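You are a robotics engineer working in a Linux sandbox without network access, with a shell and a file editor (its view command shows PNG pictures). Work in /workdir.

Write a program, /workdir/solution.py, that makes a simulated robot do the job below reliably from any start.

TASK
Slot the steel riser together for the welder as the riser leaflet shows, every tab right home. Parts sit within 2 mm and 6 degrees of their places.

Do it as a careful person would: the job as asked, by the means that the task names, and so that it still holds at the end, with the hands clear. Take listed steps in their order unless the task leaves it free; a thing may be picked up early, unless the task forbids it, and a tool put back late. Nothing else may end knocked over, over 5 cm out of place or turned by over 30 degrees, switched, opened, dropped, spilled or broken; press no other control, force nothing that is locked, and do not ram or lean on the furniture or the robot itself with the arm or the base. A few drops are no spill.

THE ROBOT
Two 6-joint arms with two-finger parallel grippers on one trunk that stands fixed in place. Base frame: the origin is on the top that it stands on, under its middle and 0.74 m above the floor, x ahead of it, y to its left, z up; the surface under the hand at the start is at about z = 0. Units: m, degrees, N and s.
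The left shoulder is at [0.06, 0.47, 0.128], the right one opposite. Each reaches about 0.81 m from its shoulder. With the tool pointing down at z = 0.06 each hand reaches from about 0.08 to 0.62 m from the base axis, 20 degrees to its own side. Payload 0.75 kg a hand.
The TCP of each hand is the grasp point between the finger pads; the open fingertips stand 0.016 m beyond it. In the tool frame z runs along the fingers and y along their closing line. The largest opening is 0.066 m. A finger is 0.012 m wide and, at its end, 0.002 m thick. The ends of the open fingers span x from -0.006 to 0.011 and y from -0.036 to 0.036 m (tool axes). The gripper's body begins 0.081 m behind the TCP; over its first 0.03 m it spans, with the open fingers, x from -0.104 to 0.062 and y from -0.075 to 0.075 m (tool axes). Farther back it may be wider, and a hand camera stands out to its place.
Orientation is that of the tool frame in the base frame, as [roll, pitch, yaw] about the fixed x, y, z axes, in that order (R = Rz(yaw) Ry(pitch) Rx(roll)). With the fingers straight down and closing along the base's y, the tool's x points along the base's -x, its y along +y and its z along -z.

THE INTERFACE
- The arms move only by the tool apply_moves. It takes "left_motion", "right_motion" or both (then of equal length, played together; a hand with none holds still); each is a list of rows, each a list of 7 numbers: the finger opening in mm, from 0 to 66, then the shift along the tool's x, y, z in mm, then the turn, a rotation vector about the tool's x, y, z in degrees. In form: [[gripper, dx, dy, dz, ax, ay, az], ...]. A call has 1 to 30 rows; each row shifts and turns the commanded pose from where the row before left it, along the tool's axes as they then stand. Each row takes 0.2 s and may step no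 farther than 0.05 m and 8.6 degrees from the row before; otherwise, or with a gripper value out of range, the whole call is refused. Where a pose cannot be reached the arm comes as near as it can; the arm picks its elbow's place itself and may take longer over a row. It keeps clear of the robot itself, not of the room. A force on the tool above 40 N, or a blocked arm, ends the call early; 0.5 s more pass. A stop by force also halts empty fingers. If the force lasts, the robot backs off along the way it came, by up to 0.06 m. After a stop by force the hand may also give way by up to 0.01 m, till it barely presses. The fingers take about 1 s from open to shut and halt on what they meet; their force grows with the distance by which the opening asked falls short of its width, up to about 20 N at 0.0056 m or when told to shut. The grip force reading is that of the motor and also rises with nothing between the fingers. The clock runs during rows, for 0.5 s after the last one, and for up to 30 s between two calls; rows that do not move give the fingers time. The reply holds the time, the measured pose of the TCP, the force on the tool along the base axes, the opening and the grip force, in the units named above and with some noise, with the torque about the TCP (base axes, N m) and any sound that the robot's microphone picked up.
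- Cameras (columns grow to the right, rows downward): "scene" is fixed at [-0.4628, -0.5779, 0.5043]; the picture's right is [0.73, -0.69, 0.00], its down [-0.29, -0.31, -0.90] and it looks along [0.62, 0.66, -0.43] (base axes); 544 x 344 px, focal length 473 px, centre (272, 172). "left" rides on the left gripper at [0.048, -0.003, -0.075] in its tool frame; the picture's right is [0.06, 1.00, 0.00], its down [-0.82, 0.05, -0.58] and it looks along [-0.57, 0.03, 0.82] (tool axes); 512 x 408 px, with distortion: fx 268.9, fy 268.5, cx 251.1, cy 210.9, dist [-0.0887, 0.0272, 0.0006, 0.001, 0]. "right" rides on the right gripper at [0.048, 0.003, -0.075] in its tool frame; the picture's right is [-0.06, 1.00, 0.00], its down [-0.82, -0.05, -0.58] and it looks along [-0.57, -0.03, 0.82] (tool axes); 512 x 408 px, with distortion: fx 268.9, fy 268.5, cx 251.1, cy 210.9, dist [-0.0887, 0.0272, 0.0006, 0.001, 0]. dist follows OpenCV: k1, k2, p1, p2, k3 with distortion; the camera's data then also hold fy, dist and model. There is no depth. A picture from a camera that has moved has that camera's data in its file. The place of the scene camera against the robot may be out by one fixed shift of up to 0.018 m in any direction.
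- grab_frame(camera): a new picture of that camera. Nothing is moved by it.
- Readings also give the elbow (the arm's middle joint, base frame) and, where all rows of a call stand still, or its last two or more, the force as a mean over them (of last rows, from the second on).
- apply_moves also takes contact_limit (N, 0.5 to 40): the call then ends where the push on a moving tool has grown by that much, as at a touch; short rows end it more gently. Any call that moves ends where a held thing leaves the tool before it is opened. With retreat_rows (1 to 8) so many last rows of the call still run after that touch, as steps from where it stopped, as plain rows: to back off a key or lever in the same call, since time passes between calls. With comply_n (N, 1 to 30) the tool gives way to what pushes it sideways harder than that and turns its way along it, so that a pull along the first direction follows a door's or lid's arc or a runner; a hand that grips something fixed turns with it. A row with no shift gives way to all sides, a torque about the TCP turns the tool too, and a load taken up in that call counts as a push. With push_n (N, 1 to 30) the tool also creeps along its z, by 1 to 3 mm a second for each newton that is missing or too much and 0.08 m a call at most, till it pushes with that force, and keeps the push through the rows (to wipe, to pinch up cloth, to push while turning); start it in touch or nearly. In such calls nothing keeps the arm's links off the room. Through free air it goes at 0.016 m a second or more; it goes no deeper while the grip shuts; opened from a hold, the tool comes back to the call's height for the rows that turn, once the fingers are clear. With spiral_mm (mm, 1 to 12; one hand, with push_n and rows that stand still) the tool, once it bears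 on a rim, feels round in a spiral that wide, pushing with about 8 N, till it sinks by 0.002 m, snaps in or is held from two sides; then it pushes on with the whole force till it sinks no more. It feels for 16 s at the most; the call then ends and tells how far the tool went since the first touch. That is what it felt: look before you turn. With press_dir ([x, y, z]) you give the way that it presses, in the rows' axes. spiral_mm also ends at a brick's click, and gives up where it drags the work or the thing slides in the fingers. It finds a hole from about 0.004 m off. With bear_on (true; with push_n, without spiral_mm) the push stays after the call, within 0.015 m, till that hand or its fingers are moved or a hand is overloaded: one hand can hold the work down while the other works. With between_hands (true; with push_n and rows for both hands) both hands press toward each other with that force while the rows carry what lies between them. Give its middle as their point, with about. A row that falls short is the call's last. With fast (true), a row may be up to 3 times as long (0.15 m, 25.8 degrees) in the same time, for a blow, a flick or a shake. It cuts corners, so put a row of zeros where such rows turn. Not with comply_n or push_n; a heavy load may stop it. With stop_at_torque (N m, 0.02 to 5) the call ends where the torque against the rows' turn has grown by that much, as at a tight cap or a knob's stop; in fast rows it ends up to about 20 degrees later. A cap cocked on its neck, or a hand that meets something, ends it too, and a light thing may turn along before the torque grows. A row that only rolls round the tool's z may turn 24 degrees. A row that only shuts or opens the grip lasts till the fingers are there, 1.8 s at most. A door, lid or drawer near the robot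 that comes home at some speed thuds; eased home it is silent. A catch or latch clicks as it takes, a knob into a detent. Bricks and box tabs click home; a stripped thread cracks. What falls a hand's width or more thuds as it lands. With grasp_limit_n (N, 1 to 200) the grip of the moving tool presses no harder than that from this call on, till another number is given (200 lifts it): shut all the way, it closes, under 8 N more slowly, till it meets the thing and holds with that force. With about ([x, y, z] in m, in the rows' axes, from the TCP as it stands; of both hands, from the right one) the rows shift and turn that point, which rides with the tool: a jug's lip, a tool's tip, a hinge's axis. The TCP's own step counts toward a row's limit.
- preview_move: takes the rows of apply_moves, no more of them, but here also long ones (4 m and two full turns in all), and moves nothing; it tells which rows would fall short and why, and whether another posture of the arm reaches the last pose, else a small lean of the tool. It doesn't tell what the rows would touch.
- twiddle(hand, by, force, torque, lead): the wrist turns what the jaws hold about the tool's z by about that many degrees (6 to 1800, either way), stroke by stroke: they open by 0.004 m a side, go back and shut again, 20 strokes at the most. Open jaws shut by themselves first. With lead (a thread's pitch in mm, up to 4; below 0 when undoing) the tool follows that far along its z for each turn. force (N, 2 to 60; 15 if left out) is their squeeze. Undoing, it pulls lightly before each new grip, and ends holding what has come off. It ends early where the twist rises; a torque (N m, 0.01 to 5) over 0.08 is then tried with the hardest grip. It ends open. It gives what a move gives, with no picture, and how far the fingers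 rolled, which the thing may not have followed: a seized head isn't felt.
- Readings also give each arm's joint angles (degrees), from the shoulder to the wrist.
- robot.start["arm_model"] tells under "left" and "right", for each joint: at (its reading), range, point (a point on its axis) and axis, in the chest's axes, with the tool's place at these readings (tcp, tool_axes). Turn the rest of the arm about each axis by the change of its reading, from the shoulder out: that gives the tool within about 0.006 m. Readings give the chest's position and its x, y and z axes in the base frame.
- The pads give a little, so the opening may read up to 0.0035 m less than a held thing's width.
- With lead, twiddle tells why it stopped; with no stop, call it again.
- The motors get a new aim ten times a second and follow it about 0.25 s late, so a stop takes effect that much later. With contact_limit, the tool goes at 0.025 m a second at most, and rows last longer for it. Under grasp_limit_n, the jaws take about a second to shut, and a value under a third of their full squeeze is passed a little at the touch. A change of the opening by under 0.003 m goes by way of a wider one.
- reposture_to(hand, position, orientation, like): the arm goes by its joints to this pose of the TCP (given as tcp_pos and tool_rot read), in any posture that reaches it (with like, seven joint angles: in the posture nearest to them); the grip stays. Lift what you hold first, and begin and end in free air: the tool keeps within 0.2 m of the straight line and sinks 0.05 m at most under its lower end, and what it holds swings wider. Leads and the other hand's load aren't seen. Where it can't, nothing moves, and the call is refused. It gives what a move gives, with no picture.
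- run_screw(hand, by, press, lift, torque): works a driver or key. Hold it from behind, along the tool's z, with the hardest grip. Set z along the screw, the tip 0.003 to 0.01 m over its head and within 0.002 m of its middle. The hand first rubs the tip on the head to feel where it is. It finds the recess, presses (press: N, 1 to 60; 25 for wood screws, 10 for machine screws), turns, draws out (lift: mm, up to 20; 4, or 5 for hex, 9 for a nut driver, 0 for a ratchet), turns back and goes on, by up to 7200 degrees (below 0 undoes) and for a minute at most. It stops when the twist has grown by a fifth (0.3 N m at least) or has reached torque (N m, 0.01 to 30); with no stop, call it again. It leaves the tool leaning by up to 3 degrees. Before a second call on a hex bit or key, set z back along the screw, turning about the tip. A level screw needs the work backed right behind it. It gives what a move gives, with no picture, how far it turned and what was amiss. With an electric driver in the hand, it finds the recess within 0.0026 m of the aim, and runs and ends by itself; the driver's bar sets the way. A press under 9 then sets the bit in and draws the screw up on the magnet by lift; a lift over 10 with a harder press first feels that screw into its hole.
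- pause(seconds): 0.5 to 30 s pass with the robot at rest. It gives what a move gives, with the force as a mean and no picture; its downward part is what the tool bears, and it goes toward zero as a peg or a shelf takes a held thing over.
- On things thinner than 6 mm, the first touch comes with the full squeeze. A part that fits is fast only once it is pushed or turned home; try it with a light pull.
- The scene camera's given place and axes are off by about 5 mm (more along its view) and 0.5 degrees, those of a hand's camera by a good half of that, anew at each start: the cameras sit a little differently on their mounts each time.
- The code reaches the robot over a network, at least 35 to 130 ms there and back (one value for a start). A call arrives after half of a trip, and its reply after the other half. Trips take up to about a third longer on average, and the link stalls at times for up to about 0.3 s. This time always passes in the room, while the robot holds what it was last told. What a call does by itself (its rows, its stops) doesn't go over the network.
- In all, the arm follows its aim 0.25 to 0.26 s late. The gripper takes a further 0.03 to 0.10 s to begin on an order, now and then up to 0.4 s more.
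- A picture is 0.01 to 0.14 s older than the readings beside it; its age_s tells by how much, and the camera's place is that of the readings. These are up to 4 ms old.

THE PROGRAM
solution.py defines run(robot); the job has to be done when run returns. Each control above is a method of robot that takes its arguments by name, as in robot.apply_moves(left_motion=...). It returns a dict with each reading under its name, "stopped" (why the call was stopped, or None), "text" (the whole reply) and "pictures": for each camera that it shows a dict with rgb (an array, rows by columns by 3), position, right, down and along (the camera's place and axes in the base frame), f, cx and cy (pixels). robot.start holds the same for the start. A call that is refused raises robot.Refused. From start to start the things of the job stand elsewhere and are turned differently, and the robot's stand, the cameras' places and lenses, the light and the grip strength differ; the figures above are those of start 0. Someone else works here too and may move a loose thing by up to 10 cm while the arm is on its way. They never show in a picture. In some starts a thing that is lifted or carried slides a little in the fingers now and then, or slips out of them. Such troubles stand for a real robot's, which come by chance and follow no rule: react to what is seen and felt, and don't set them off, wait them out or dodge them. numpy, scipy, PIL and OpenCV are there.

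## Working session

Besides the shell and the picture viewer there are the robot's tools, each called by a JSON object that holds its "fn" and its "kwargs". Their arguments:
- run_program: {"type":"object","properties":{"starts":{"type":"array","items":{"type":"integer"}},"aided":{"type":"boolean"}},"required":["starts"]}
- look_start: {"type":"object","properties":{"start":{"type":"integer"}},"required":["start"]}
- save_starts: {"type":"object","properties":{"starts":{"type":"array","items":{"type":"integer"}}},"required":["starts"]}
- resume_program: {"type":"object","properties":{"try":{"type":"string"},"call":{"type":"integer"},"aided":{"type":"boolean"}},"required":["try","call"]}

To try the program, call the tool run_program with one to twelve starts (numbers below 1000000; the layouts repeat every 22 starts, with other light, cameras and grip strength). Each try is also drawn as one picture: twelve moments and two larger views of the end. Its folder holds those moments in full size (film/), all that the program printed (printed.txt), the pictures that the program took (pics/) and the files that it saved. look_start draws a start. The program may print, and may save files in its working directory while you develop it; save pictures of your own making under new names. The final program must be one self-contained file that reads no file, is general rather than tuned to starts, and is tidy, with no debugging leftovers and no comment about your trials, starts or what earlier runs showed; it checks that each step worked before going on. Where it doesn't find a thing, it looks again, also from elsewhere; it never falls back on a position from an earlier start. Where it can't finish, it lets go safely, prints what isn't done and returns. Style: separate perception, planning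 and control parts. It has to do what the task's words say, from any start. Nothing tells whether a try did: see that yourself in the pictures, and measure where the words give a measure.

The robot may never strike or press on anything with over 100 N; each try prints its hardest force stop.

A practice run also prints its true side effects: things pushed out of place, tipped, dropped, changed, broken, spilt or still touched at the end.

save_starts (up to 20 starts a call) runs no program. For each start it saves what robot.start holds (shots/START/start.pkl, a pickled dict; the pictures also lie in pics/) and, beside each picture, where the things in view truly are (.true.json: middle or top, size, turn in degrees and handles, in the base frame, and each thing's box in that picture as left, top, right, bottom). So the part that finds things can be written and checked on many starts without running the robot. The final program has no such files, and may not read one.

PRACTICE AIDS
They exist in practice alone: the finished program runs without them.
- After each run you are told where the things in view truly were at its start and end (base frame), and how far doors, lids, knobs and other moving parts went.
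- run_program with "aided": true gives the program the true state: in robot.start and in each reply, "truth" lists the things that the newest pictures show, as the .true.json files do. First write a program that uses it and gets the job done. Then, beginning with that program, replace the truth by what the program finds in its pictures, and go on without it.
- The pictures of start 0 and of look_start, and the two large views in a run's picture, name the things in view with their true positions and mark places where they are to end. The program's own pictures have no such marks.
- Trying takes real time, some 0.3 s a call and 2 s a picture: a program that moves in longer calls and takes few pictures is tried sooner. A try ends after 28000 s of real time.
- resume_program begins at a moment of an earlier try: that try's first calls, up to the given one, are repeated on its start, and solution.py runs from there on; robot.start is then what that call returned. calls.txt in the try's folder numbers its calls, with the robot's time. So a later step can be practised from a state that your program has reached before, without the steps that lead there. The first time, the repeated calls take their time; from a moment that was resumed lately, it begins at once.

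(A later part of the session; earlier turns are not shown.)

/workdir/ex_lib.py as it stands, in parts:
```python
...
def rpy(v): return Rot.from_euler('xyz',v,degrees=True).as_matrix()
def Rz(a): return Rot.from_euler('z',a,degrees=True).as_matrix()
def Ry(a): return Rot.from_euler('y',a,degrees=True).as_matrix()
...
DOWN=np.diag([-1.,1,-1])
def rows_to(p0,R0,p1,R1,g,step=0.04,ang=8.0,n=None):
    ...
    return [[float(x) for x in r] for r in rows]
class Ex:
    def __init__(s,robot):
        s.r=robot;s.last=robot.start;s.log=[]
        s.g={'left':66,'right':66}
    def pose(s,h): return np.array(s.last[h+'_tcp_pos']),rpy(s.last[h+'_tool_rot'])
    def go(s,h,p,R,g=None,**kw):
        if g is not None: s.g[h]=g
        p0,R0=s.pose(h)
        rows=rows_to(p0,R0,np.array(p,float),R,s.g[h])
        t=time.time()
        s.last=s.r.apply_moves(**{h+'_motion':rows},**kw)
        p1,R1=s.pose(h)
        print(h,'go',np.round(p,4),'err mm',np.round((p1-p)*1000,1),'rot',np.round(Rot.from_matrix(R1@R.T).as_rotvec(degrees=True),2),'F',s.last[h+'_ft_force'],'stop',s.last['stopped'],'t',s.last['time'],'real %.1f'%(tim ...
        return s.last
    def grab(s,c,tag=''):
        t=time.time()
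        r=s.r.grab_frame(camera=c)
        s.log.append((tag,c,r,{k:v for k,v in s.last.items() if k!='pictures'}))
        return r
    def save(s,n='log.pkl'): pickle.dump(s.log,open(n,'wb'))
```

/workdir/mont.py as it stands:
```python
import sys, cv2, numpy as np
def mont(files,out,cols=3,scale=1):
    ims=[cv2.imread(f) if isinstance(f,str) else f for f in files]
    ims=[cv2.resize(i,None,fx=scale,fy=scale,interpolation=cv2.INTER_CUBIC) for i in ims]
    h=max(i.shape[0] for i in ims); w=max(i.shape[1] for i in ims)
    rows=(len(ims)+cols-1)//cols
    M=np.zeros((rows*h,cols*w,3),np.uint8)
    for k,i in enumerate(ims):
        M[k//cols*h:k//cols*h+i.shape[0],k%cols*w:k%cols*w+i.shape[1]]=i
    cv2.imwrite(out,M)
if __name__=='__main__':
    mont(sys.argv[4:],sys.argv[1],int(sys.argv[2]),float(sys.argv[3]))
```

View /workdir/v/a.png

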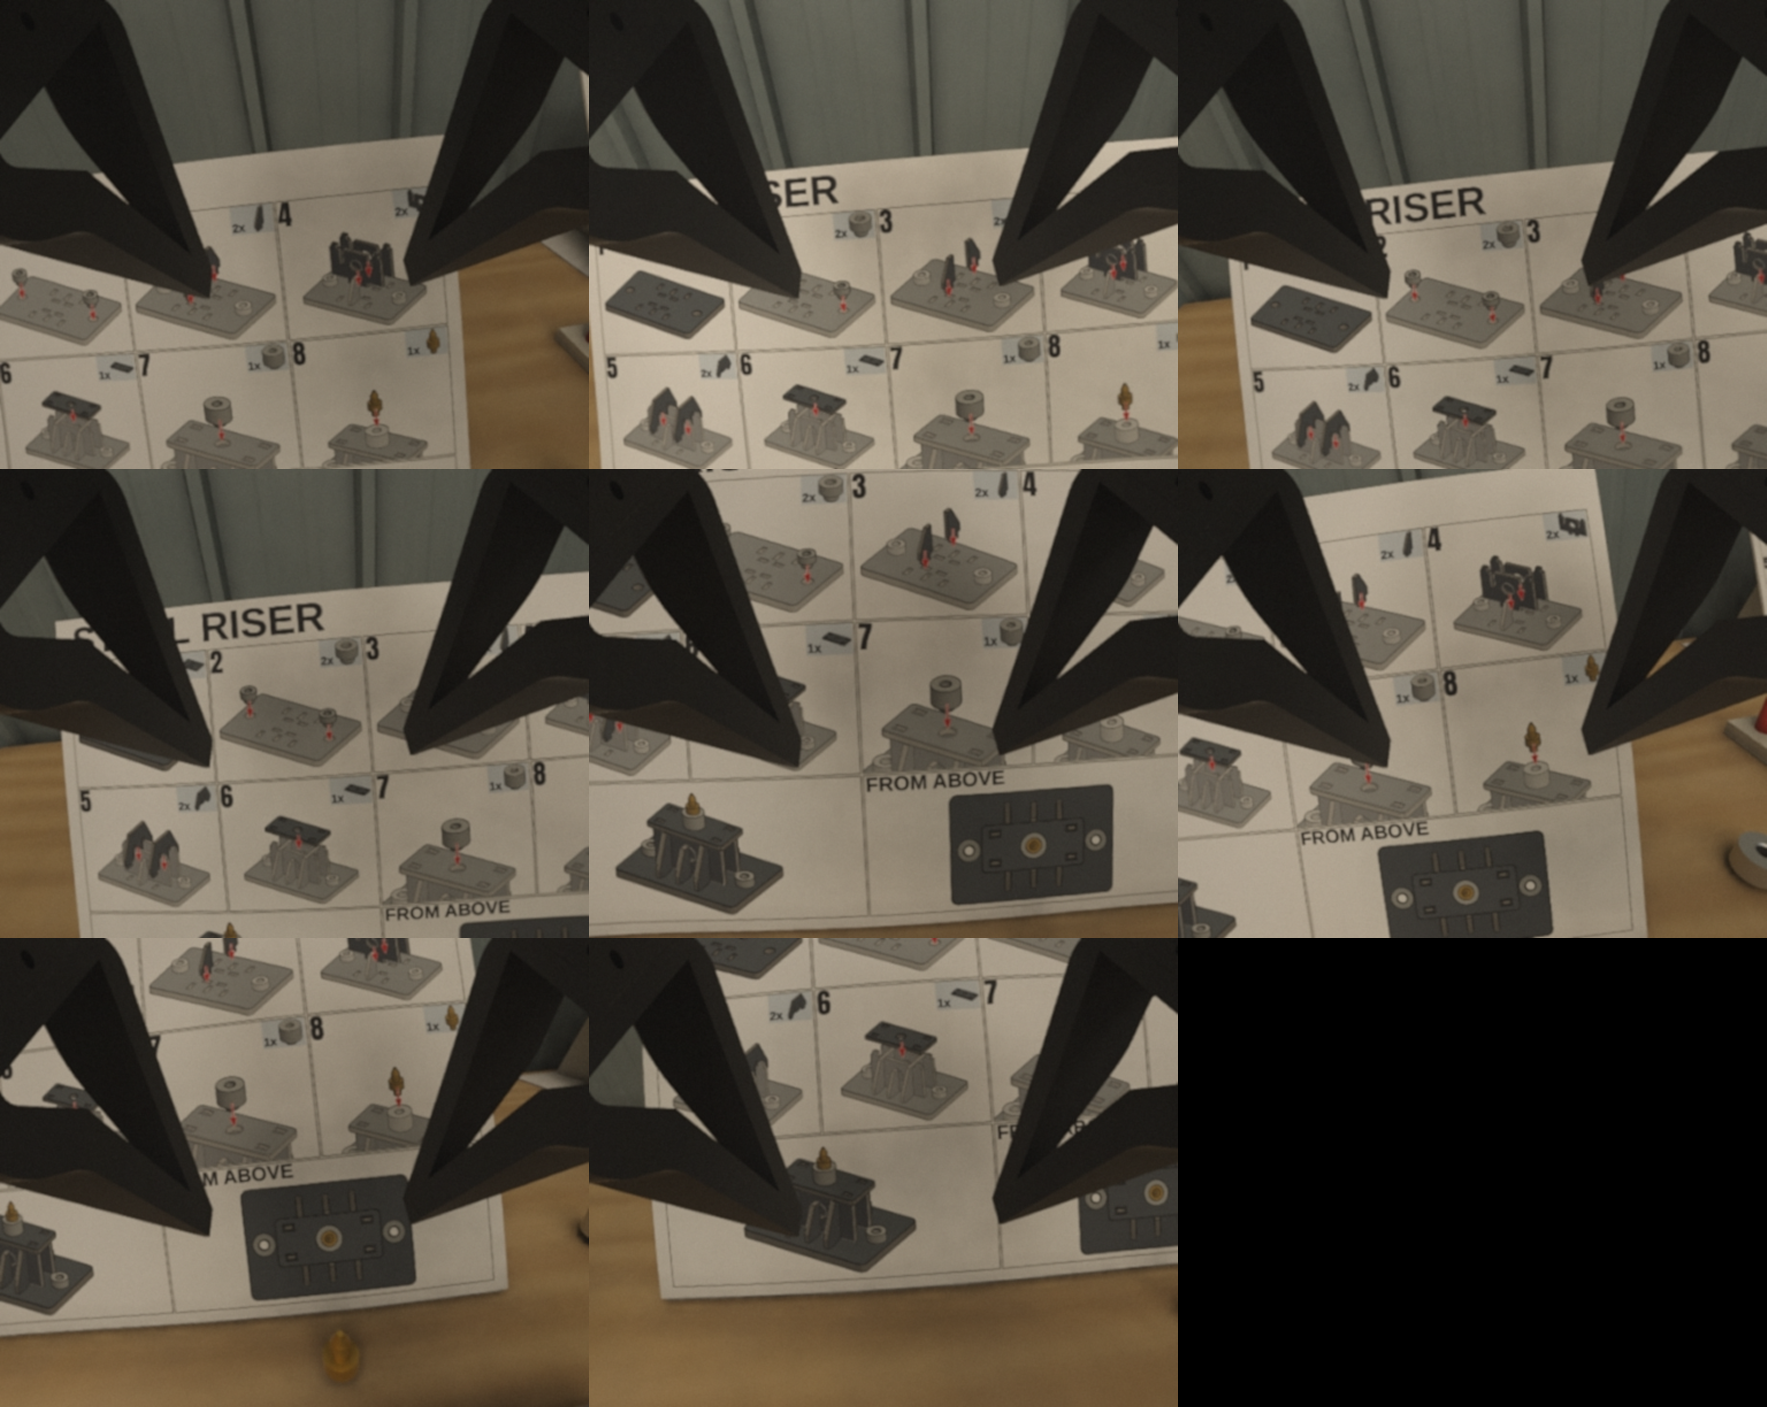

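```bash
cd /workdir; python3 - <<'E'
import re
s=open('ex_lib.py').read()
s=s[:s.index('class Ex')]+'''class Ex:
    def __init__(s,robot):
        s.r=robot;s.last=robot.start;s.log=[];s.out=open('ex.txt','w')
        s.g={'left':66,'right':66}
        s.cmd={h:s.pose(h) for h in s.g}
    def p(s,*a): print(*a,file=s.out,flush=True)
    def pose(s,h): return np.array(s.last[h+'_tcp_pos']),rpy(s.last[h+'_tool_rot'])
    def go(s,h,p,R,g=None,n=None,still=0,**kw):
        if g is not None: s.g[h]=g
        p=np.array(p,float)
        p0,R0=s.cmd[h]
        rows=rows_to(p0,R0,p,R,s.g[h],n=n)+[[s.g[h],0,0,0,0,0,0]]*still
        t=time.time()
        while rows:
            s.last=s.r.apply_moves(**{h+'_motion':rows[:30]},**kw); rows=rows[30:]
        s.cmd[h]=(p,R)
        p1,R1=s.pose(h)
        extra=[l for l in s.last['text'].split('\\n') if not l.startswith(('left_','right_','chest','time')) and 'joints allow' not in l]
        s.p(h,'go',np.round(p,4),'err',np.round((p1-p)*1000,1),'rot',np.round(Rot.from_matrix(R1@R.T).as_rotvec(degrees=True),2),'F',s.last[h+'_ft_force'],'w',s.last[h+'_width'],'stop',s.last['stopped'],'t',s.last['time'],extra)
        return s.last
    def grab(s,c,tag=''):
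        r=s.r.grab_frame(camera=c)
        s.log.append((tag,c,r,{k:v for k,v in s.last.items() if k!='pictures'}))
        return r
    def save(s,n='log.pkl'): pickle.dump(s.log,open(n,'wb'))
CAM=np.array([0.048,0,-0.075]); ALONG=np.array([-0.57,0,0.82])
def aim(target,yaw,pitch,dist,up=0):
    """tool pose whose camera sees target at dist; 'up' degrees away from the fingers"""
    R=Rz(yaw)@Ry(pitch)@DOWN
    d=Ry(up)@ALONG
    return np.array(target)-R@(CAM+d*dist),R
'''
open('ex_lib.py','w').write(s)
E
cat ex_lib.py > solution.py; cat >> solution.py <<'E'
def run(robot):
    e=Ex(robot)
    e.go('left',[0.3,0.45,0.3],DOWN)
    e.go('right',[0.2,-0.1,0.28],DOWN)
    for y,z in [(-0.06,0.20),(-0.16,0.20),(0.14,0.125),(0.04,0.125),(0.10,0.05),(-0.11,0.05)]:
        t=[0.305+z*0.5+0.07*y,y,z]
        e.go('right',*aim(t,-4,-22,0.135,5),still=1)
        e.grab('right','leaf')
    e.go('right',[0.2,0.0,0.2],DOWN)
    for yaw,pitch,dist,up in [(0,35,0.2,10),(0,0,0.2,10),(90,20,0.2,10),(90,0,0.16,10),(45,0,0.16,10)]:
        e.go('right',*aim([0.13,0.05,0.012],yaw,pitch,dist,up),still=1)
        e.grab('right','sole')
    e.go('right',[0.2,-0.15,0.2],DOWN)
    for t,yaw,pitch,dist,up in [([0.13,-0.175,0.02],0,25,0.25,10),([0.196,-0.159,0.02],0,25,0.16,10),([0.132,-0.113,0.03],90,-10,0.15,10),([0.132,-0.159,0.03],90,-20,0.15,10),([0.132,-0.14,0.03],0,0,0.17,10),([0.264,-0.102,0.02],30,-20,0.13,10),([0.316,-0.312,0.014],0,-25,0.13,10),([-0.005,-0.214,0.011],110,-25,0.13,10)]:
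        e.go('right',*aim(t,yaw,pitch,dist,up),still=1)
        e.grab('right','rack')
    e.go('right',[0.25,-0.3,0.25],DOWN)
    e.go('left',[0.15,0.3,0.25],DOWN)
    for t,yaw,pitch,dist,up in [([0.13,0.271,0.04],0,20,0.25,10),([0.13,0.271,0.04],20,0,0.2,10),([0.107,0.336,0.045],-70,0,0.17,10),([0.107,0.336,0.045],-70,-20,0.17,10),([0.122,0.293,0.045],-40,0,0.17,10),([0.154,0.206,0.04],-70,10,0.18,10),([0.154,0.206,0.04],0,0,0.18,10),([0.154,0.206,0.04],60,0,0.18,10),([0.154,0.206,0.04],110,0,0.18,10)]:
        e.go('left',*aim(t,yaw,pitch,dist,up),still=1)
        e.grab('left','plates')
    e.save()
E
cat > showlog.py <<'E'
import pickle,cv2,sys
from mont import mont
L=pickle.load(open(sys.argv[1]+'/log.pkl','rb'))
tag=sys.argv[2]
ims=[cv2.rotate(l[2]['pictures'][l[1]]['rgb'][...,::-1].copy(),cv2.ROTATE_180) if l[1]!='scene' else l[2]['pictures'][l[1]]['rgb'][...,::-1].copy() for l in L if l[0].startswith(tag)]
ims=[cv2.convertScaleAbs(i,alpha=1.4) for i in ims]
mont(ims,sys.argv[3],int(sys.argv[4]) if len(sys.argv)>4 else 3,float(sys.argv[5]) if len(sys.argv)>5 else 1.15)
E
```

```text
(no output)
```

{"fn": "run_program", "kwargs": {"starts": [0], "aided": true}}

```text
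start 0: the program ran to its end; ended at 70 s after 62 calls; force stops 0; side effects: none; picture: runs/005_start0/film.png
truly, at the start (base frame, m): cheek plate middle [0.107, 0.336, 0.045], turned 20.0 degrees; cross web middle [0.138, 0.25, 0.04], turned 20.0 degrees; tabbed gusset middle [0.132, -0.113, 0.034], turned 0.0 degrees; short bush middle [-0.005, -0.214, 0.011], turned 165.0 degrees; cheek plate middle [0.122, 0.293, 0.045], turned 20.0 degrees; cross web middle [0.154, 0.206, 0.04], turned 20.0 degrees; tabbed gusset middle [0.132, -0.159, 0.034], turned 0.0 degrees; short bush middle [-0.013, -0.124, 0.011], turned 166.0 degrees; slotted top plate middle [0.196, -0.159, 0.021], turned -90.0 degrees; tall boss middle [0.316, -0.312, 0.014], turned 169.0 degrees; brass pilot middle [0.264, -0.102, 0.02], turned 85.0 degrees; riser leaflet middle [0.402, -0.012, 0.133], turned -94.0 degrees; bush rack middle [0.13, -0.175, 0.009], turned -90.0 degrees; slotted sole plate middle [0.13, 0.05, 0.006], turned -90.0 degrees; plate rack middle [0.13, 0.271, 0.008], turned -70.0 degrees; red guide post middle [0.436, -0.438, 0.043], turned -90.0 degrees
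truly, at the end (base frame, m): cheek plate middle [0.107, 0.336, 0.045], turned 20.0 degrees; cross web middle [0.138, 0.25, 0.04], turned 20.0 degrees; tabbed gusset middle [0.132, -0.113, 0.034], turned 0.0 degrees; short bush middle [-0.005, -0.214, 0.011], turned 165.0 degrees; cheek plate middle [0.122, 0.293, 0.045], turned 20.0 degrees; cross web middle [0.154, 0.206, 0.04], turned 20.0 degrees; tabbed gusset middle [0.132, -0.159, 0.034], turned 0.0 degrees; short bush middle [-0.013, -0.124, 0.011], turned 166.0 degrees; slotted top plate middle [0.196, -0.159, 0.021], turned -90.0 degrees; tall boss middle [0.316, -0.312, 0.014], turned 169.0 degrees; brass pilot middle [0.264, -0.102, 0.02], turned 85.0 degrees; plate rack middle [0.13, 0.271, 0.008], turned -70.0 degrees; slotted sole plate middle [0.13, 0.05, 0.006], turned -90.0 degrees; black rest button middle [0.274, -0.546, 0.023], turned -90.0 degrees; brass locating pin middle [0.328, -0.546, 0.03], turned -90.0 degrees; black rest button middle [0.328, -0.492, 0.023], turned -90.0 degrees
```

```bash
cd /workdir; cut -c1-220 runs/005_start0/ex.txt; python3 showlog.py runs/005_start0 leaf v/a.png 3 1.15;  python3 showlog.py runs/005_start0 sole v/b.png 3 1.15
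```

```text
left go [0.3  0.45 0.3 ] err [ 2.   0.4 -2. ] rot [-0.3  0.7  0. ] F [8.0, -1.1, 7.4] w 0.0661 stop None t 2.0 []
right go [ 0.2  -0.1   0.28] err [-0.1  3.4 -3.4] rot [-0.3 -0.1  0.3] F [5.2, 13.1, 5.5] w 0.0661 stop None t 3.4 []
right go [ 0.3675 -0.0577  0.2318] err [-1.4 -0.8  1.8] rot [ 0.02  0.3  -0.2 ] F [-7.4, -13.9, -5.2] w 0.0661 stop None t 5.2 []
right go [ 0.3605 -0.1577  0.2318] err [ 0.2  1.3 -4.6] rot [-0.35  0.33 -0.25] F [7.2, 11.2, 3.8] w 0.0661 stop None t 6.7 []
right go [0.344  0.1423 0.1568] err [   5.5 -104.3   26.2] rot [ 0.18 -0.01 -0.23] F [1.9, 2.7, 1.0] w 0.0661 stop None t 8.7 ['right hand out of reach, approached as far as the arm can: row 6 (row 6: the arm is stretche
right go [0.337  0.0423 0.1568] err [   5.6 -109.3   13.4] rot [-1.81  0.82  0.06] F [0.0, 2.8, -3.8] w 0.0661 stop None t 10.4 []
right go [0.3037 0.1023 0.0818] err [   4.  -107.2   27. ] rot [-0.28  0.02  0.09] F [-5.1, -11.9, -1.1] w 0.0661 stop None t 11.9 []
right go [ 0.289  -0.1077  0.0818] err [   4.2 -104.9   25.9] rot [ 0.1   0.09 -0.26] F [5.0, 9.0, 0.7] w 0.0661 stop None t 14.1 []
right go [0.2 0.  0.2] err [   7.1 -109.2   26.1] rot [ 0.1 -0.8  0. ] F [-4.4, -8.4, -4.6] w 0.0661 stop None t 15.8 []
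right go [0.1617 0.05   0.1196] err [   5.1 -107.6   27.4] rot [ 0.08 -0.7  -0.06] F [-6.2, -10.4, -1.8] w 0.0661 stop None t 17.6 []
right go [0.0942 0.05   0.1183] err [   5.5 -104.2   21.3] rot [-0.4 -0.4  0.3] F [2.5, 12.5, 1.9] w 0.0661 stop None t 19.5 []
right go [0.13   0.0527 0.1241] err [   6.  -107.    27.2] rot [ 0.4  -0.57 -0.5 ] F [-1.8, -13.3, -3.5] w 0.0661 stop None t 22.8 []
right go [0.13  0.031 0.082] err [   4.7 -105.4   22.8] rot [-0.6 -0.6  0. ] F [1.8, 12.9, 0.4] w 0.0661 stop None t 24.3 []
right go [0.1165 0.0365 0.082 ] err [   6.7 -108.6   23.1] rot [-0.49 -0.64  0.1 ] F [-0.4, -6.1, -3.0] w 0.0661 stop None t 26.4 []
right go [ 0.2  -0.15  0.2 ] err [   7.2 -102.7   25.9] rot [ 0.3 -0.4  0.5] F [2.7, 5.6, 1.6] w 0.0661 stop None t 28.3 []
right go [ 0.1427 -0.175   0.1814] err [   7.6 -105.2   28.6] rot [ 0.55 -0.8   0.15] F [2.1, 4.8, 2.6] w 0.0661 stop None t 29.9 []
right go [ 0.2084 -0.159   0.0915] err [   6.4 -105.4   29.7] rot [ 0.73 -0.4   0.16] F [-0.6, 0.4, 4.1] w 0.0661 stop None t 31.4 []
right go [ 0.132  -0.1382  0.0875] err [   6.6 -105.2   26.6] rot [-0.   -0.1  -0.32] F [2.5, 7.2, 1.4] w 0.0661 stop None t 34.8 []
right go [ 0.132  -0.1938  0.0822] err [   6.8 -103.7   27.7] rot [ 0.7  -0.75  0.22] F [3.3, 6.1, 0.7] w 0.0661 stop None t 36.1 []
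right go [ 0.1088 -0.14    0.1091] err [   6.3 -108.3   25.1] rot [ 0.  -0.7  0.1] F [-0.7, -6.2, -4.0] w 0.0661 stop None t 39.4 []
right go [ 0.246  -0.1124  0.0581] err [   7.4 -104.1   30.4] rot [ 0.54 -0.38 -0.4 ] F [0.4, 2.0, 4.8] w 0.0661 stop None t 41.3 []
right go [ 0.292  -0.312   0.0501] err [   7.7 -103.    25.2] rot [ 0.73  0.1  -0.26] F [7.0, 1.2, 0.6] w 0.0661 stop None t 43.5 []
right go [ 0.0032 -0.2365  0.0471] err [ 156.  -141.9   29.6] rot [  1.15  -0.07 -56.76] F [4.9, 0.7, 1.9] w 0.0661 stop None t 45.7 ["right hand out of reach, approached as far as the arm can: row 7 (row 7: the arm woul
right go [ 0.25 -0.3   0.25] err [ -10.7 -319.1   22. ] rot [  1.5    0.62 -55.81] F [-3.8, 3.7, -5.8] w 0.0661 stop None t 49.2 []
left go [0.15 0.3  0.25] err [-0.7  1.6  2.8] rot [-0.7 -0.5  0.1] F [0.1, -0.4, 4.8] w 0.0661 stop None t 51.0 []
left go [0.1285 0.271  0.2019] err [0.8 0.5 4.1] rot [-0.57 -0.8   0.2 ] F [-0.5, -0.4, 5.1] w 0.0661 stop None t 52.4 []
left go [0.0964 0.2588 0.1463] err [ 1.  -0.3  1.2] rot [ 0.14 -0.38  0.1 ] F [1.7, -7.3, 3.4] w 0.0661 stop None t 54.1 []
left go [0.0991 0.3578 0.1241] err [ 1.9 -2.9  1.9] rot [-0.52 -0.61 -0.3 ] F [0.7, -7.2, 2.0] w 0.0661 stop None t 57.4 []
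left go [0.0903 0.3819 0.1114] err [ 2.8 -0.   2.2] rot [-0.15 -0.75 -0.16] F [-0.3, -1.6, 5.3] w 0.0661 stop None t 58.9 []
left go [0.1042 0.3079 0.1241] err [ 3.2  3.3 -2.2] rot [-0.3  -0.66 -0.1 ] F [-0.7, 5.5, -5.3] w 0.0661 stop None t 60.8 []
left go [0.15   0.217  0.1316] err [-0.5  3.1  0.7] rot [ 0.07 -0.19  0.07] F [-2.8, 7.3, -2.7] w 0.0661 stop None t 62.5 []
left go [0.1266 0.206  0.1282] err [ 1.9  0.1 -0.5] rot [ 0.5 -0.1  0.2] F [1.8, -7.9, 1.7] w 0.0661 stop None t 65.2 []
left go [0.1403 0.1823 0.1282] err [-0.4  3.1  0.6] rot [ 0.2  -0.46 -0.3 ] F [-2.4, 9.2, -2.2] w 0.0661 stop None t 67.8 []
left go [0.1634 0.1802 0.1282] err [-1.9  4.2  0.2] rot [ 0.18 -0.26 -5.6 ] F [-3.9, 6.7, -1.6] w 0.0661 stop None t 69.9 ['left hand out of reach, approached as far as the arm can: row 7 (row 7: joint 6 at its end (1 is
```

View /workdir/v/a.png

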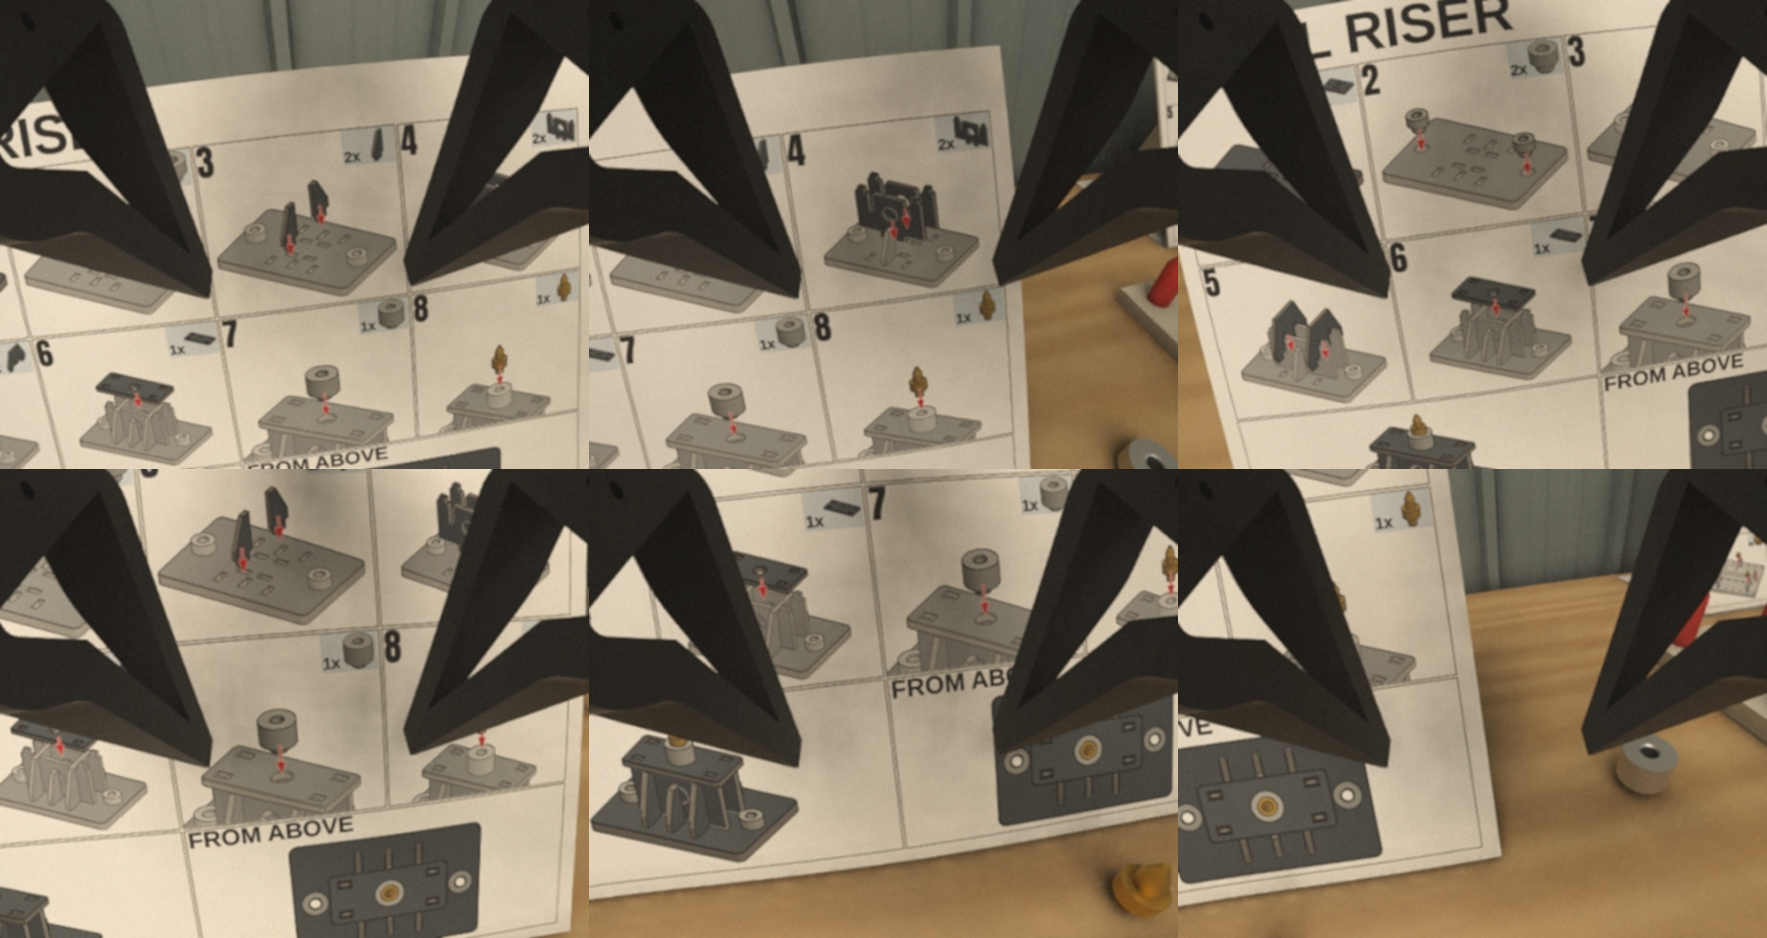

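View /workdir/v/b.png

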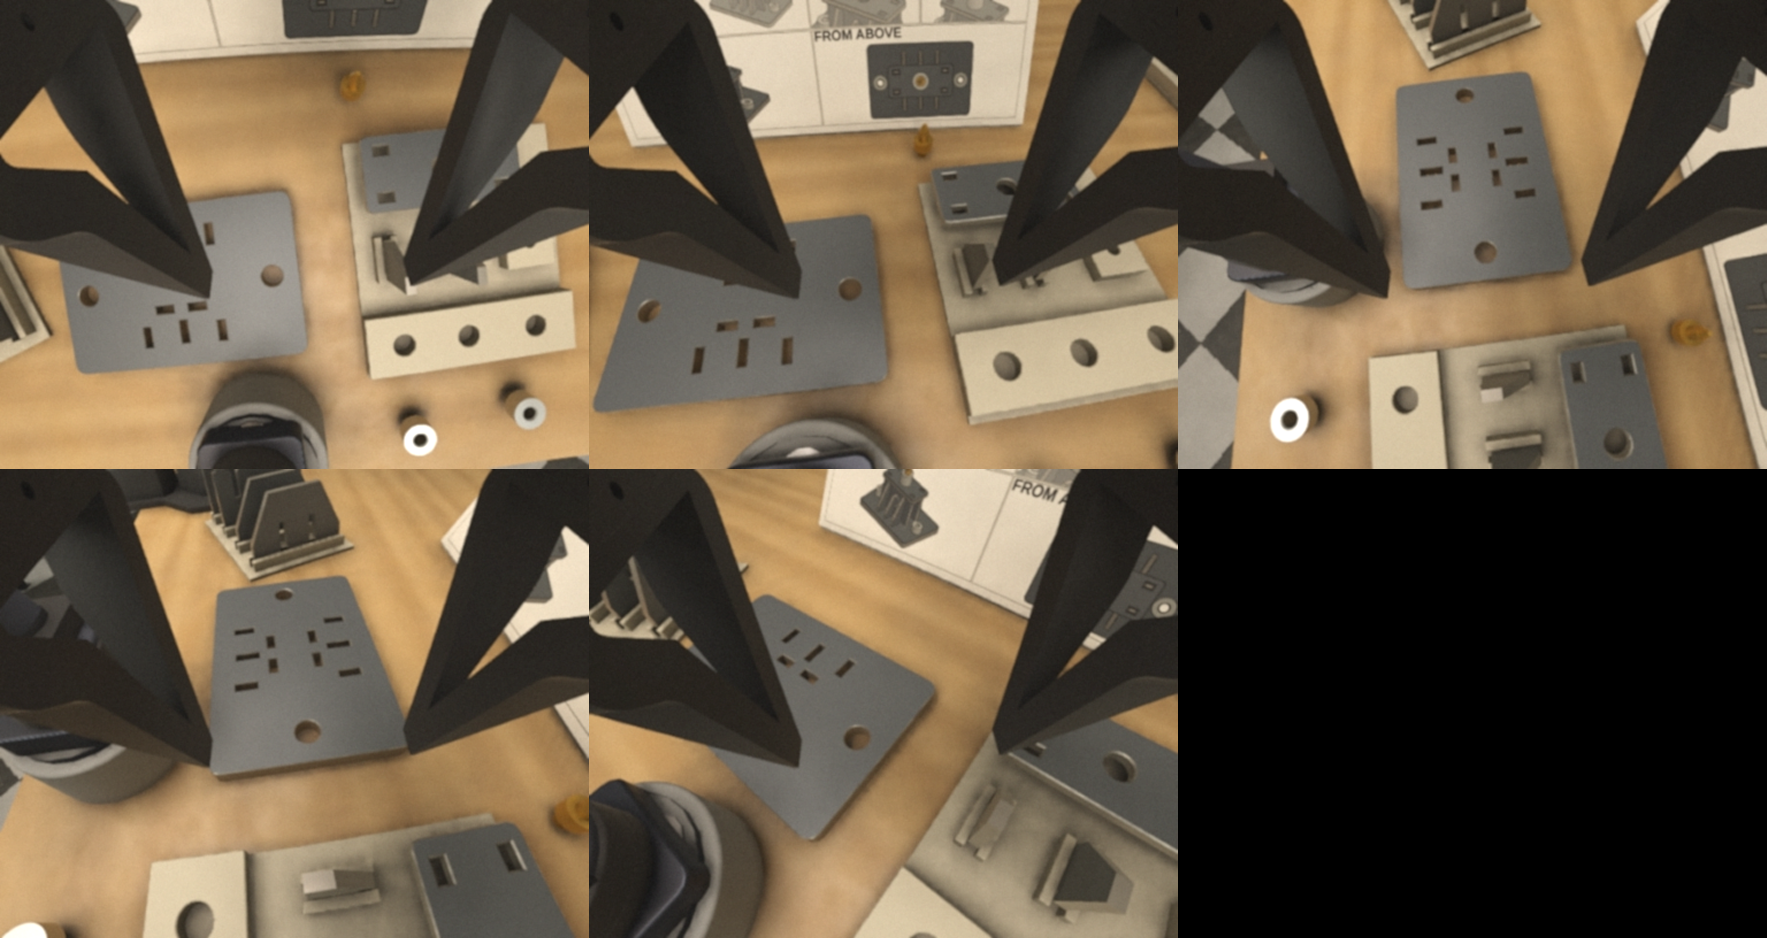

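```bash
cd /workdir; python3 showlog.py runs/005_start0 plates v/a.png 3 1.15; grep -h "out of reach" runs/005_start0/ex.txt | cut -c150-700
```

```text
ch, approached as far as the arm can: row 6 (row 6: the arm is stretched; short by 0.032 m and 0.0 degrees)']
 of reach, approached as far as the arm can: row 7 (row 7: the arm would meet the robot's body; short by 0.004 m and 1.0 degrees)"]
pproached as far as the arm can: row 7 (row 7: joint 6 at its end (1 is at the shoulder); short by 0.002 m and 5.0 degrees)']
```

View /workdir/v/a.png

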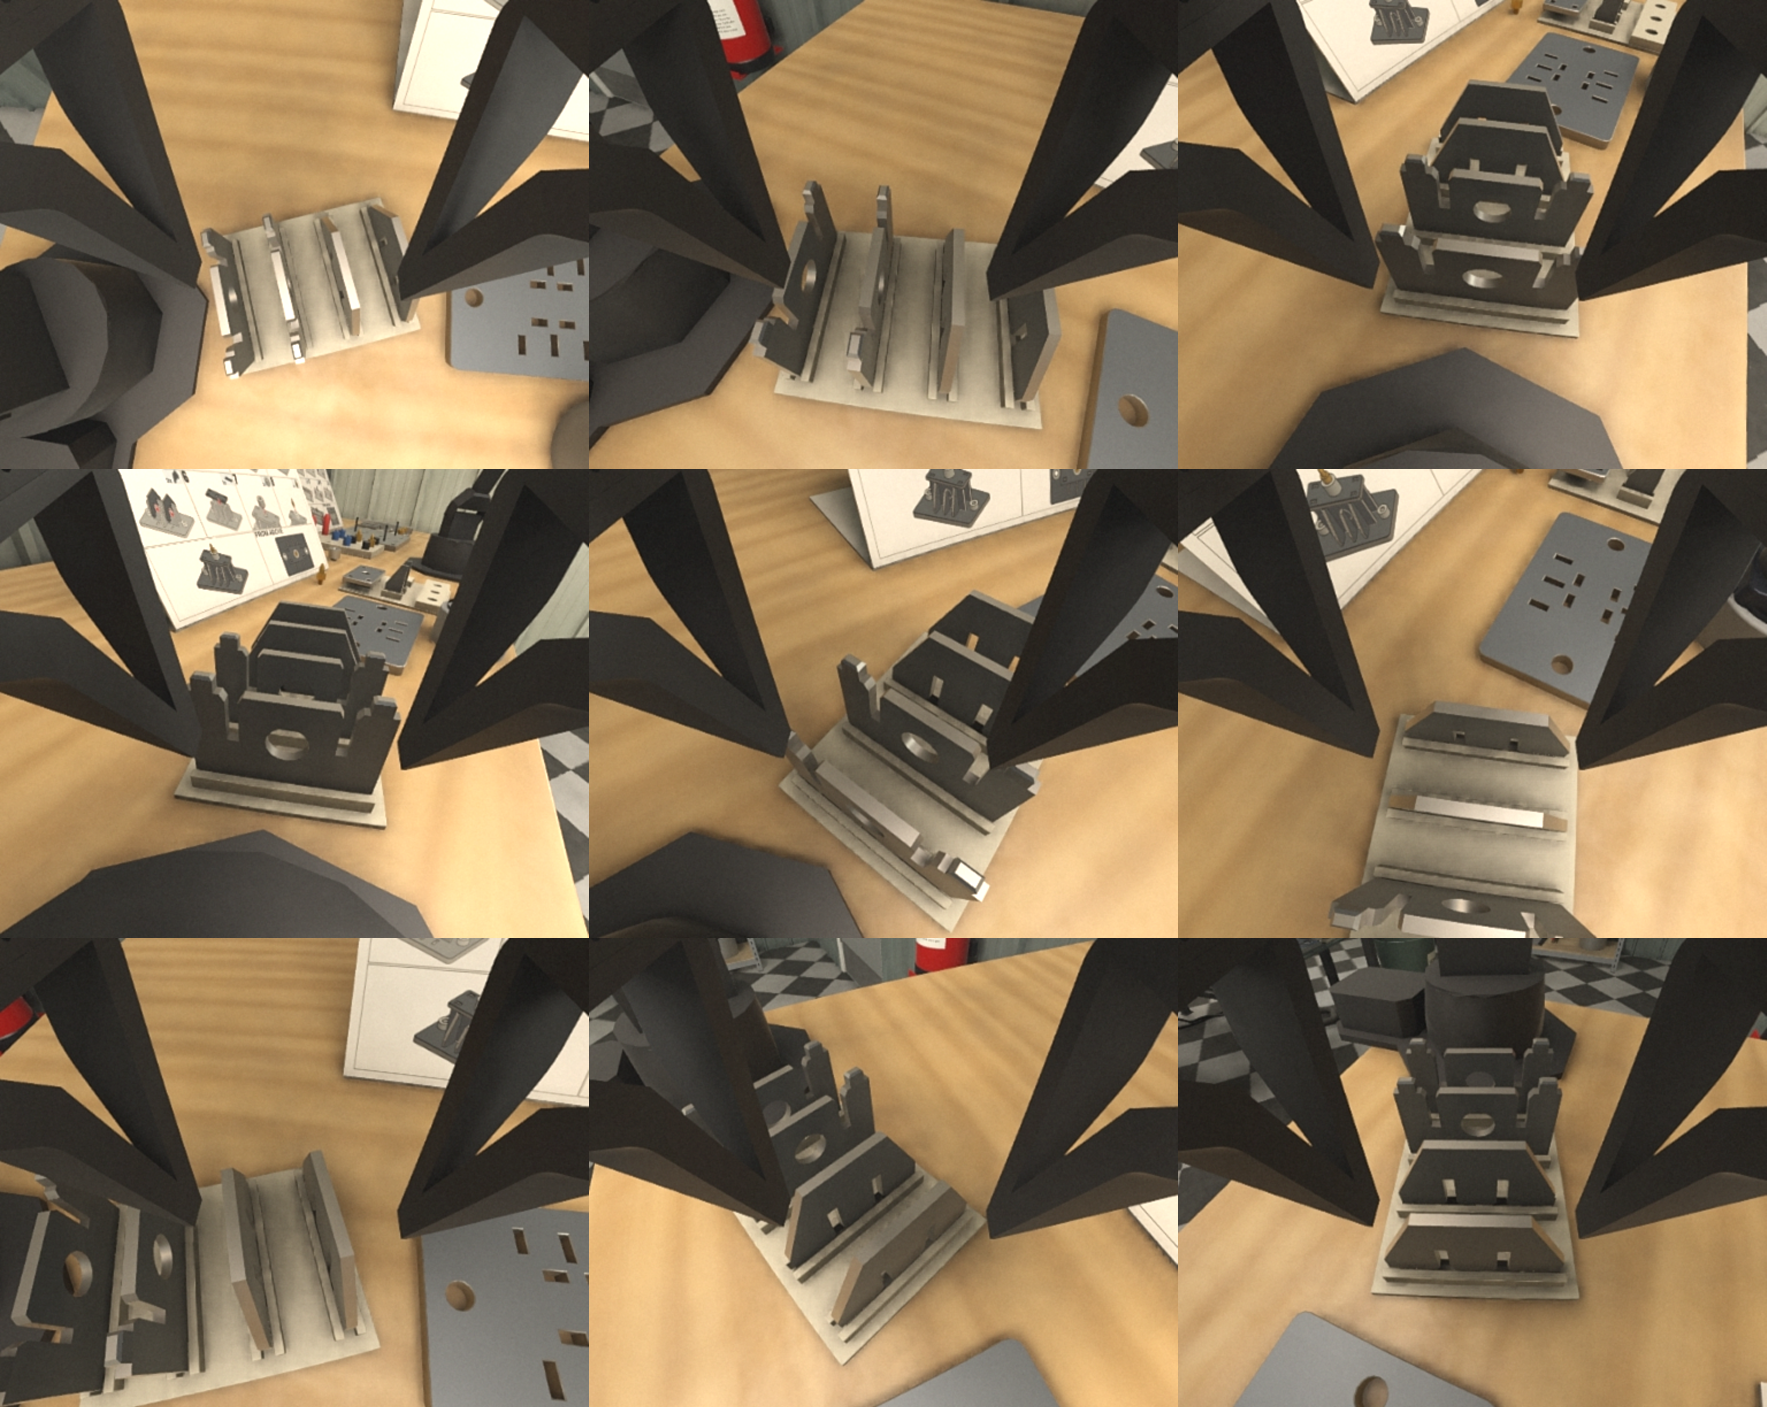

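```bash
cd /workdir; cat ex_lib.py > solution.py; cat >> solution.py <<'E'
def run(robot):
    e=Ex(robot)
    e.go('right',[0.25,-0.35,0.25],DOWN)
    e.go('left',[0.2,0.2,0.25],DOWN)
    S=np.array([0.13,0.05,0.012])
    for yaw,pitch,dist,up in [(-90,30,0.24,0),(-90,30,0.17,0),(-90,15,0.15,5),(-90,0,0.16,5),(-90,0,0.25,5),(-45,0,0.2,5),(0,0,0.2,20),(0,15,0.15,25),(30,0,0.2,15),(-135,0,0.2,10),(-180,0,0.2,20),(-90,-20,0.2,10)]:
        e.go('left',*aim(S,yaw,pitch,dist,up),still=1)
        e.grab('left','L')
    p,R=aim(S,-90,0,0.18,8)
    for d in [(0.02,0,0),(-0.02,0,0),(0,0.02,0),(0,-0.02,0),(0,0,0.02),(0,0,-0.02)]:
        e.go('left',p+d,R); e.go('left',p,R,still=1); e.grab('left','B')
    hist=[]
    for ax in range(3):
        for k in list(range(1,9))+list(range(7,-9,-1))+list(range(-7,1)):
            d=np.zeros(3); d[ax]=k*0.001
            r=e.go('left',p+d,R)
            hist.append((p+d,R,{k:v for k,v in r.items() if k not in('pictures','truth')}))
    pickle.dump(hist,open('hist.pkl','wb'))
    e.go('left',[0.25,0.35,0.25],DOWN)
    e.go('right',[0.2,-0.1,0.2],DOWN)
    for yaw,pitch,dist,up in [(90,30,0.24,0),(90,30,0.17,0),(90,0,0.16,5),(90,0,0.25,5),(45,0,0.2,5),(0,0,0.2,20),(135,0,0.2,10),(90,-20,0.2,10)]:
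        e.go('right',*aim(S,yaw,pitch,dist,up),still=1)
        e.grab('right','R')
    e.save()
E
```

```text
(no output)
```

{"fn": "run_program", "kwargs": {"starts": [0,2], "aided": true}}

```text
start 0: the program ran to its end; ended at 142 s after 158 calls; force stops 0; side effects: none; picture: runs/006_start0/film.png
truly, at the start (base frame, m): cheek plate middle [0.107, 0.336, 0.045], turned 20.0 degrees; cross web middle [0.138, 0.25, 0.04], turned 20.0 degrees; tabbed gusset middle [0.132, -0.113, 0.034], turned 0.0 degrees; short bush middle [-0.005, -0.214, 0.011], turned 165.0 degrees; cheek plate middle [0.122, 0.293, 0.045], turned 20.0 degrees; cross web middle [0.154, 0.206, 0.04], turned 20.0 degrees; tabbed gusset middle [0.132, -0.159, 0.034], turned 0.0 degrees; short bush middle [-0.013, -0.124, 0.011], turned 166.0 degrees; slotted top plate middle [0.196, -0.159, 0.021], turned -90.0 degrees; tall boss middle [0.316, -0.312, 0.014], turned 169.0 degrees; brass pilot middle [0.264, -0.102, 0.02], turned 85.0 degrees; riser leaflet middle [0.402, -0.012, 0.133], turned -94.0 degrees; bush rack middle [0.13, -0.175, 0.009], turned -90.0 degrees; slotted sole plate middle [0.13, 0.05, 0.006], turned -90.0 degrees; plate rack middle [0.13, 0.271, 0.008], turned -70.0 degrees; red guide post middle [0.436, -0.438, 0.043], turned -90.0 degrees
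truly, at the end (base frame, m): cheek plate middle [0.107, 0.336, 0.045], turned 20.0 degrees; cross web middle [0.138, 0.25, 0.04], turned 20.0 degrees; tabbed gusset middle [0.132, -0.113, 0.034], turned 0.0 degrees; short bush middle [-0.005, -0.214, 0.011], turned 165.0 degrees; cheek plate middle [0.122, 0.293, 0.045], turned 20.0 degrees; cross web middle [0.154, 0.206, 0.04], turned 20.0 degrees; tabbed gusset middle [0.132, -0.159, 0.034], turned 0.0 degrees; short bush middle [-0.013, -0.124, 0.011], turned 166.0 degrees; slotted top plate middle [0.196, -0.159, 0.021], turned -90.0 degrees; tall boss middle [0.316, -0.312, 0.014], turned 169.0 degrees; brass pilot middle [0.264, -0.102, 0.02], turned 85.0 degrees; slotted sole plate middle [0.13, 0.05, 0.006], turned -90.0 degrees; bush rack middle [0.13, -0.175, 0.009], turned -90.0 degrees; riser leaflet middle [0.402, -0.012, 0.133], turned -94.0 degrees; plate rack middle [0.13, 0.271, 0.008], turned -70.0 degrees

start 2: the program ran to its end; ended at 139 s after 158 calls; force stops 0; side effects: none; picture: runs/006_start2/film.png
truly, at the start (base frame, m): cheek plate middle [0.161, 0.358, 0.045], turned 14.0 degrees; cross web middle [0.184, 0.268, 0.04], turned 14.0 degrees; tabbed gusset middle [0.132, -0.113, 0.034], turned 0.0 degrees; short bush middle [0.024, 0.133, 0.011], turned -25.0 degrees; cheek plate middle [0.173, 0.313, 0.045], turned 14.0 degrees; cross web middle [0.195, 0.224, 0.04], turned 14.0 degrees; tabbed gusset middle [0.132, -0.159, 0.034], turned 0.0 degrees; short bush middle [0.014, -0.345, 0.011], turned 115.0 degrees; slotted top plate middle [0.196, -0.159, 0.021], turned -90.0 degrees; tall boss middle [0.138, -0.339, 0.014], turned -160.0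 degrees; brass pilot middle [0.343, -0.337, 0.02], turned 166.0 degrees; riser leaflet middle [0.378, 0.092, 0.133], turned -90.0 degrees; slotted sole plate middle [0.13, 0.05, 0.006], turned -90.0 degrees; bush rack middle [0.13, -0.175, 0.009], turned -90.0 degrees; plate rack middle [0.178, 0.291, 0.008], turned -76.0 degrees; blue heel post middle [0.328, -0.438, 0.027], turned -90.0 degrees
truly, at the end (base frame, m): cheek plate middle [0.161, 0.358, 0.045], turned 14.0 degrees; cross web middle [0.184, 0.268, 0.04], turned 14.0 degrees; tabbed gusset middle [0.132, -0.113, 0.034], turned 0.0 degrees; short bush middle [0.024, 0.133, 0.011], turned -25.0 degrees; cheek plate middle [0.173, 0.313, 0.045], turned 14.0 degrees; cross web middle [0.195, 0.224, 0.04], turned 14.0 degrees; tabbed gusset middle [0.132, -0.159, 0.034], turned 0.0 degrees; short bush middle [0.014, -0.345, 0.011], turned 115.0 degrees; slotted top plate middle [0.196, -0.159, 0.021], turned -90.0 degrees; tall boss middle [0.138, -0.339, 0.014], turned -160.0 degrees; brass pilot middle [0.343, -0.337, 0.02], turned 166.0 degrees; slotted sole plate middle [0.13, 0.05, 0.006], turned -90.0 degrees; bush rack middle [0.13, -0.175, 0.009], turned -90.0 degrees; plate rack middle [0.178, 0.291, 0.008], turned -76.0 degrees; riser leaflet middle [0.378, 0.092, 0.133], turned -90.0 degrees; black rest button middle [0.274, -0.438, 0.023], turned -90.0 degrees
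```

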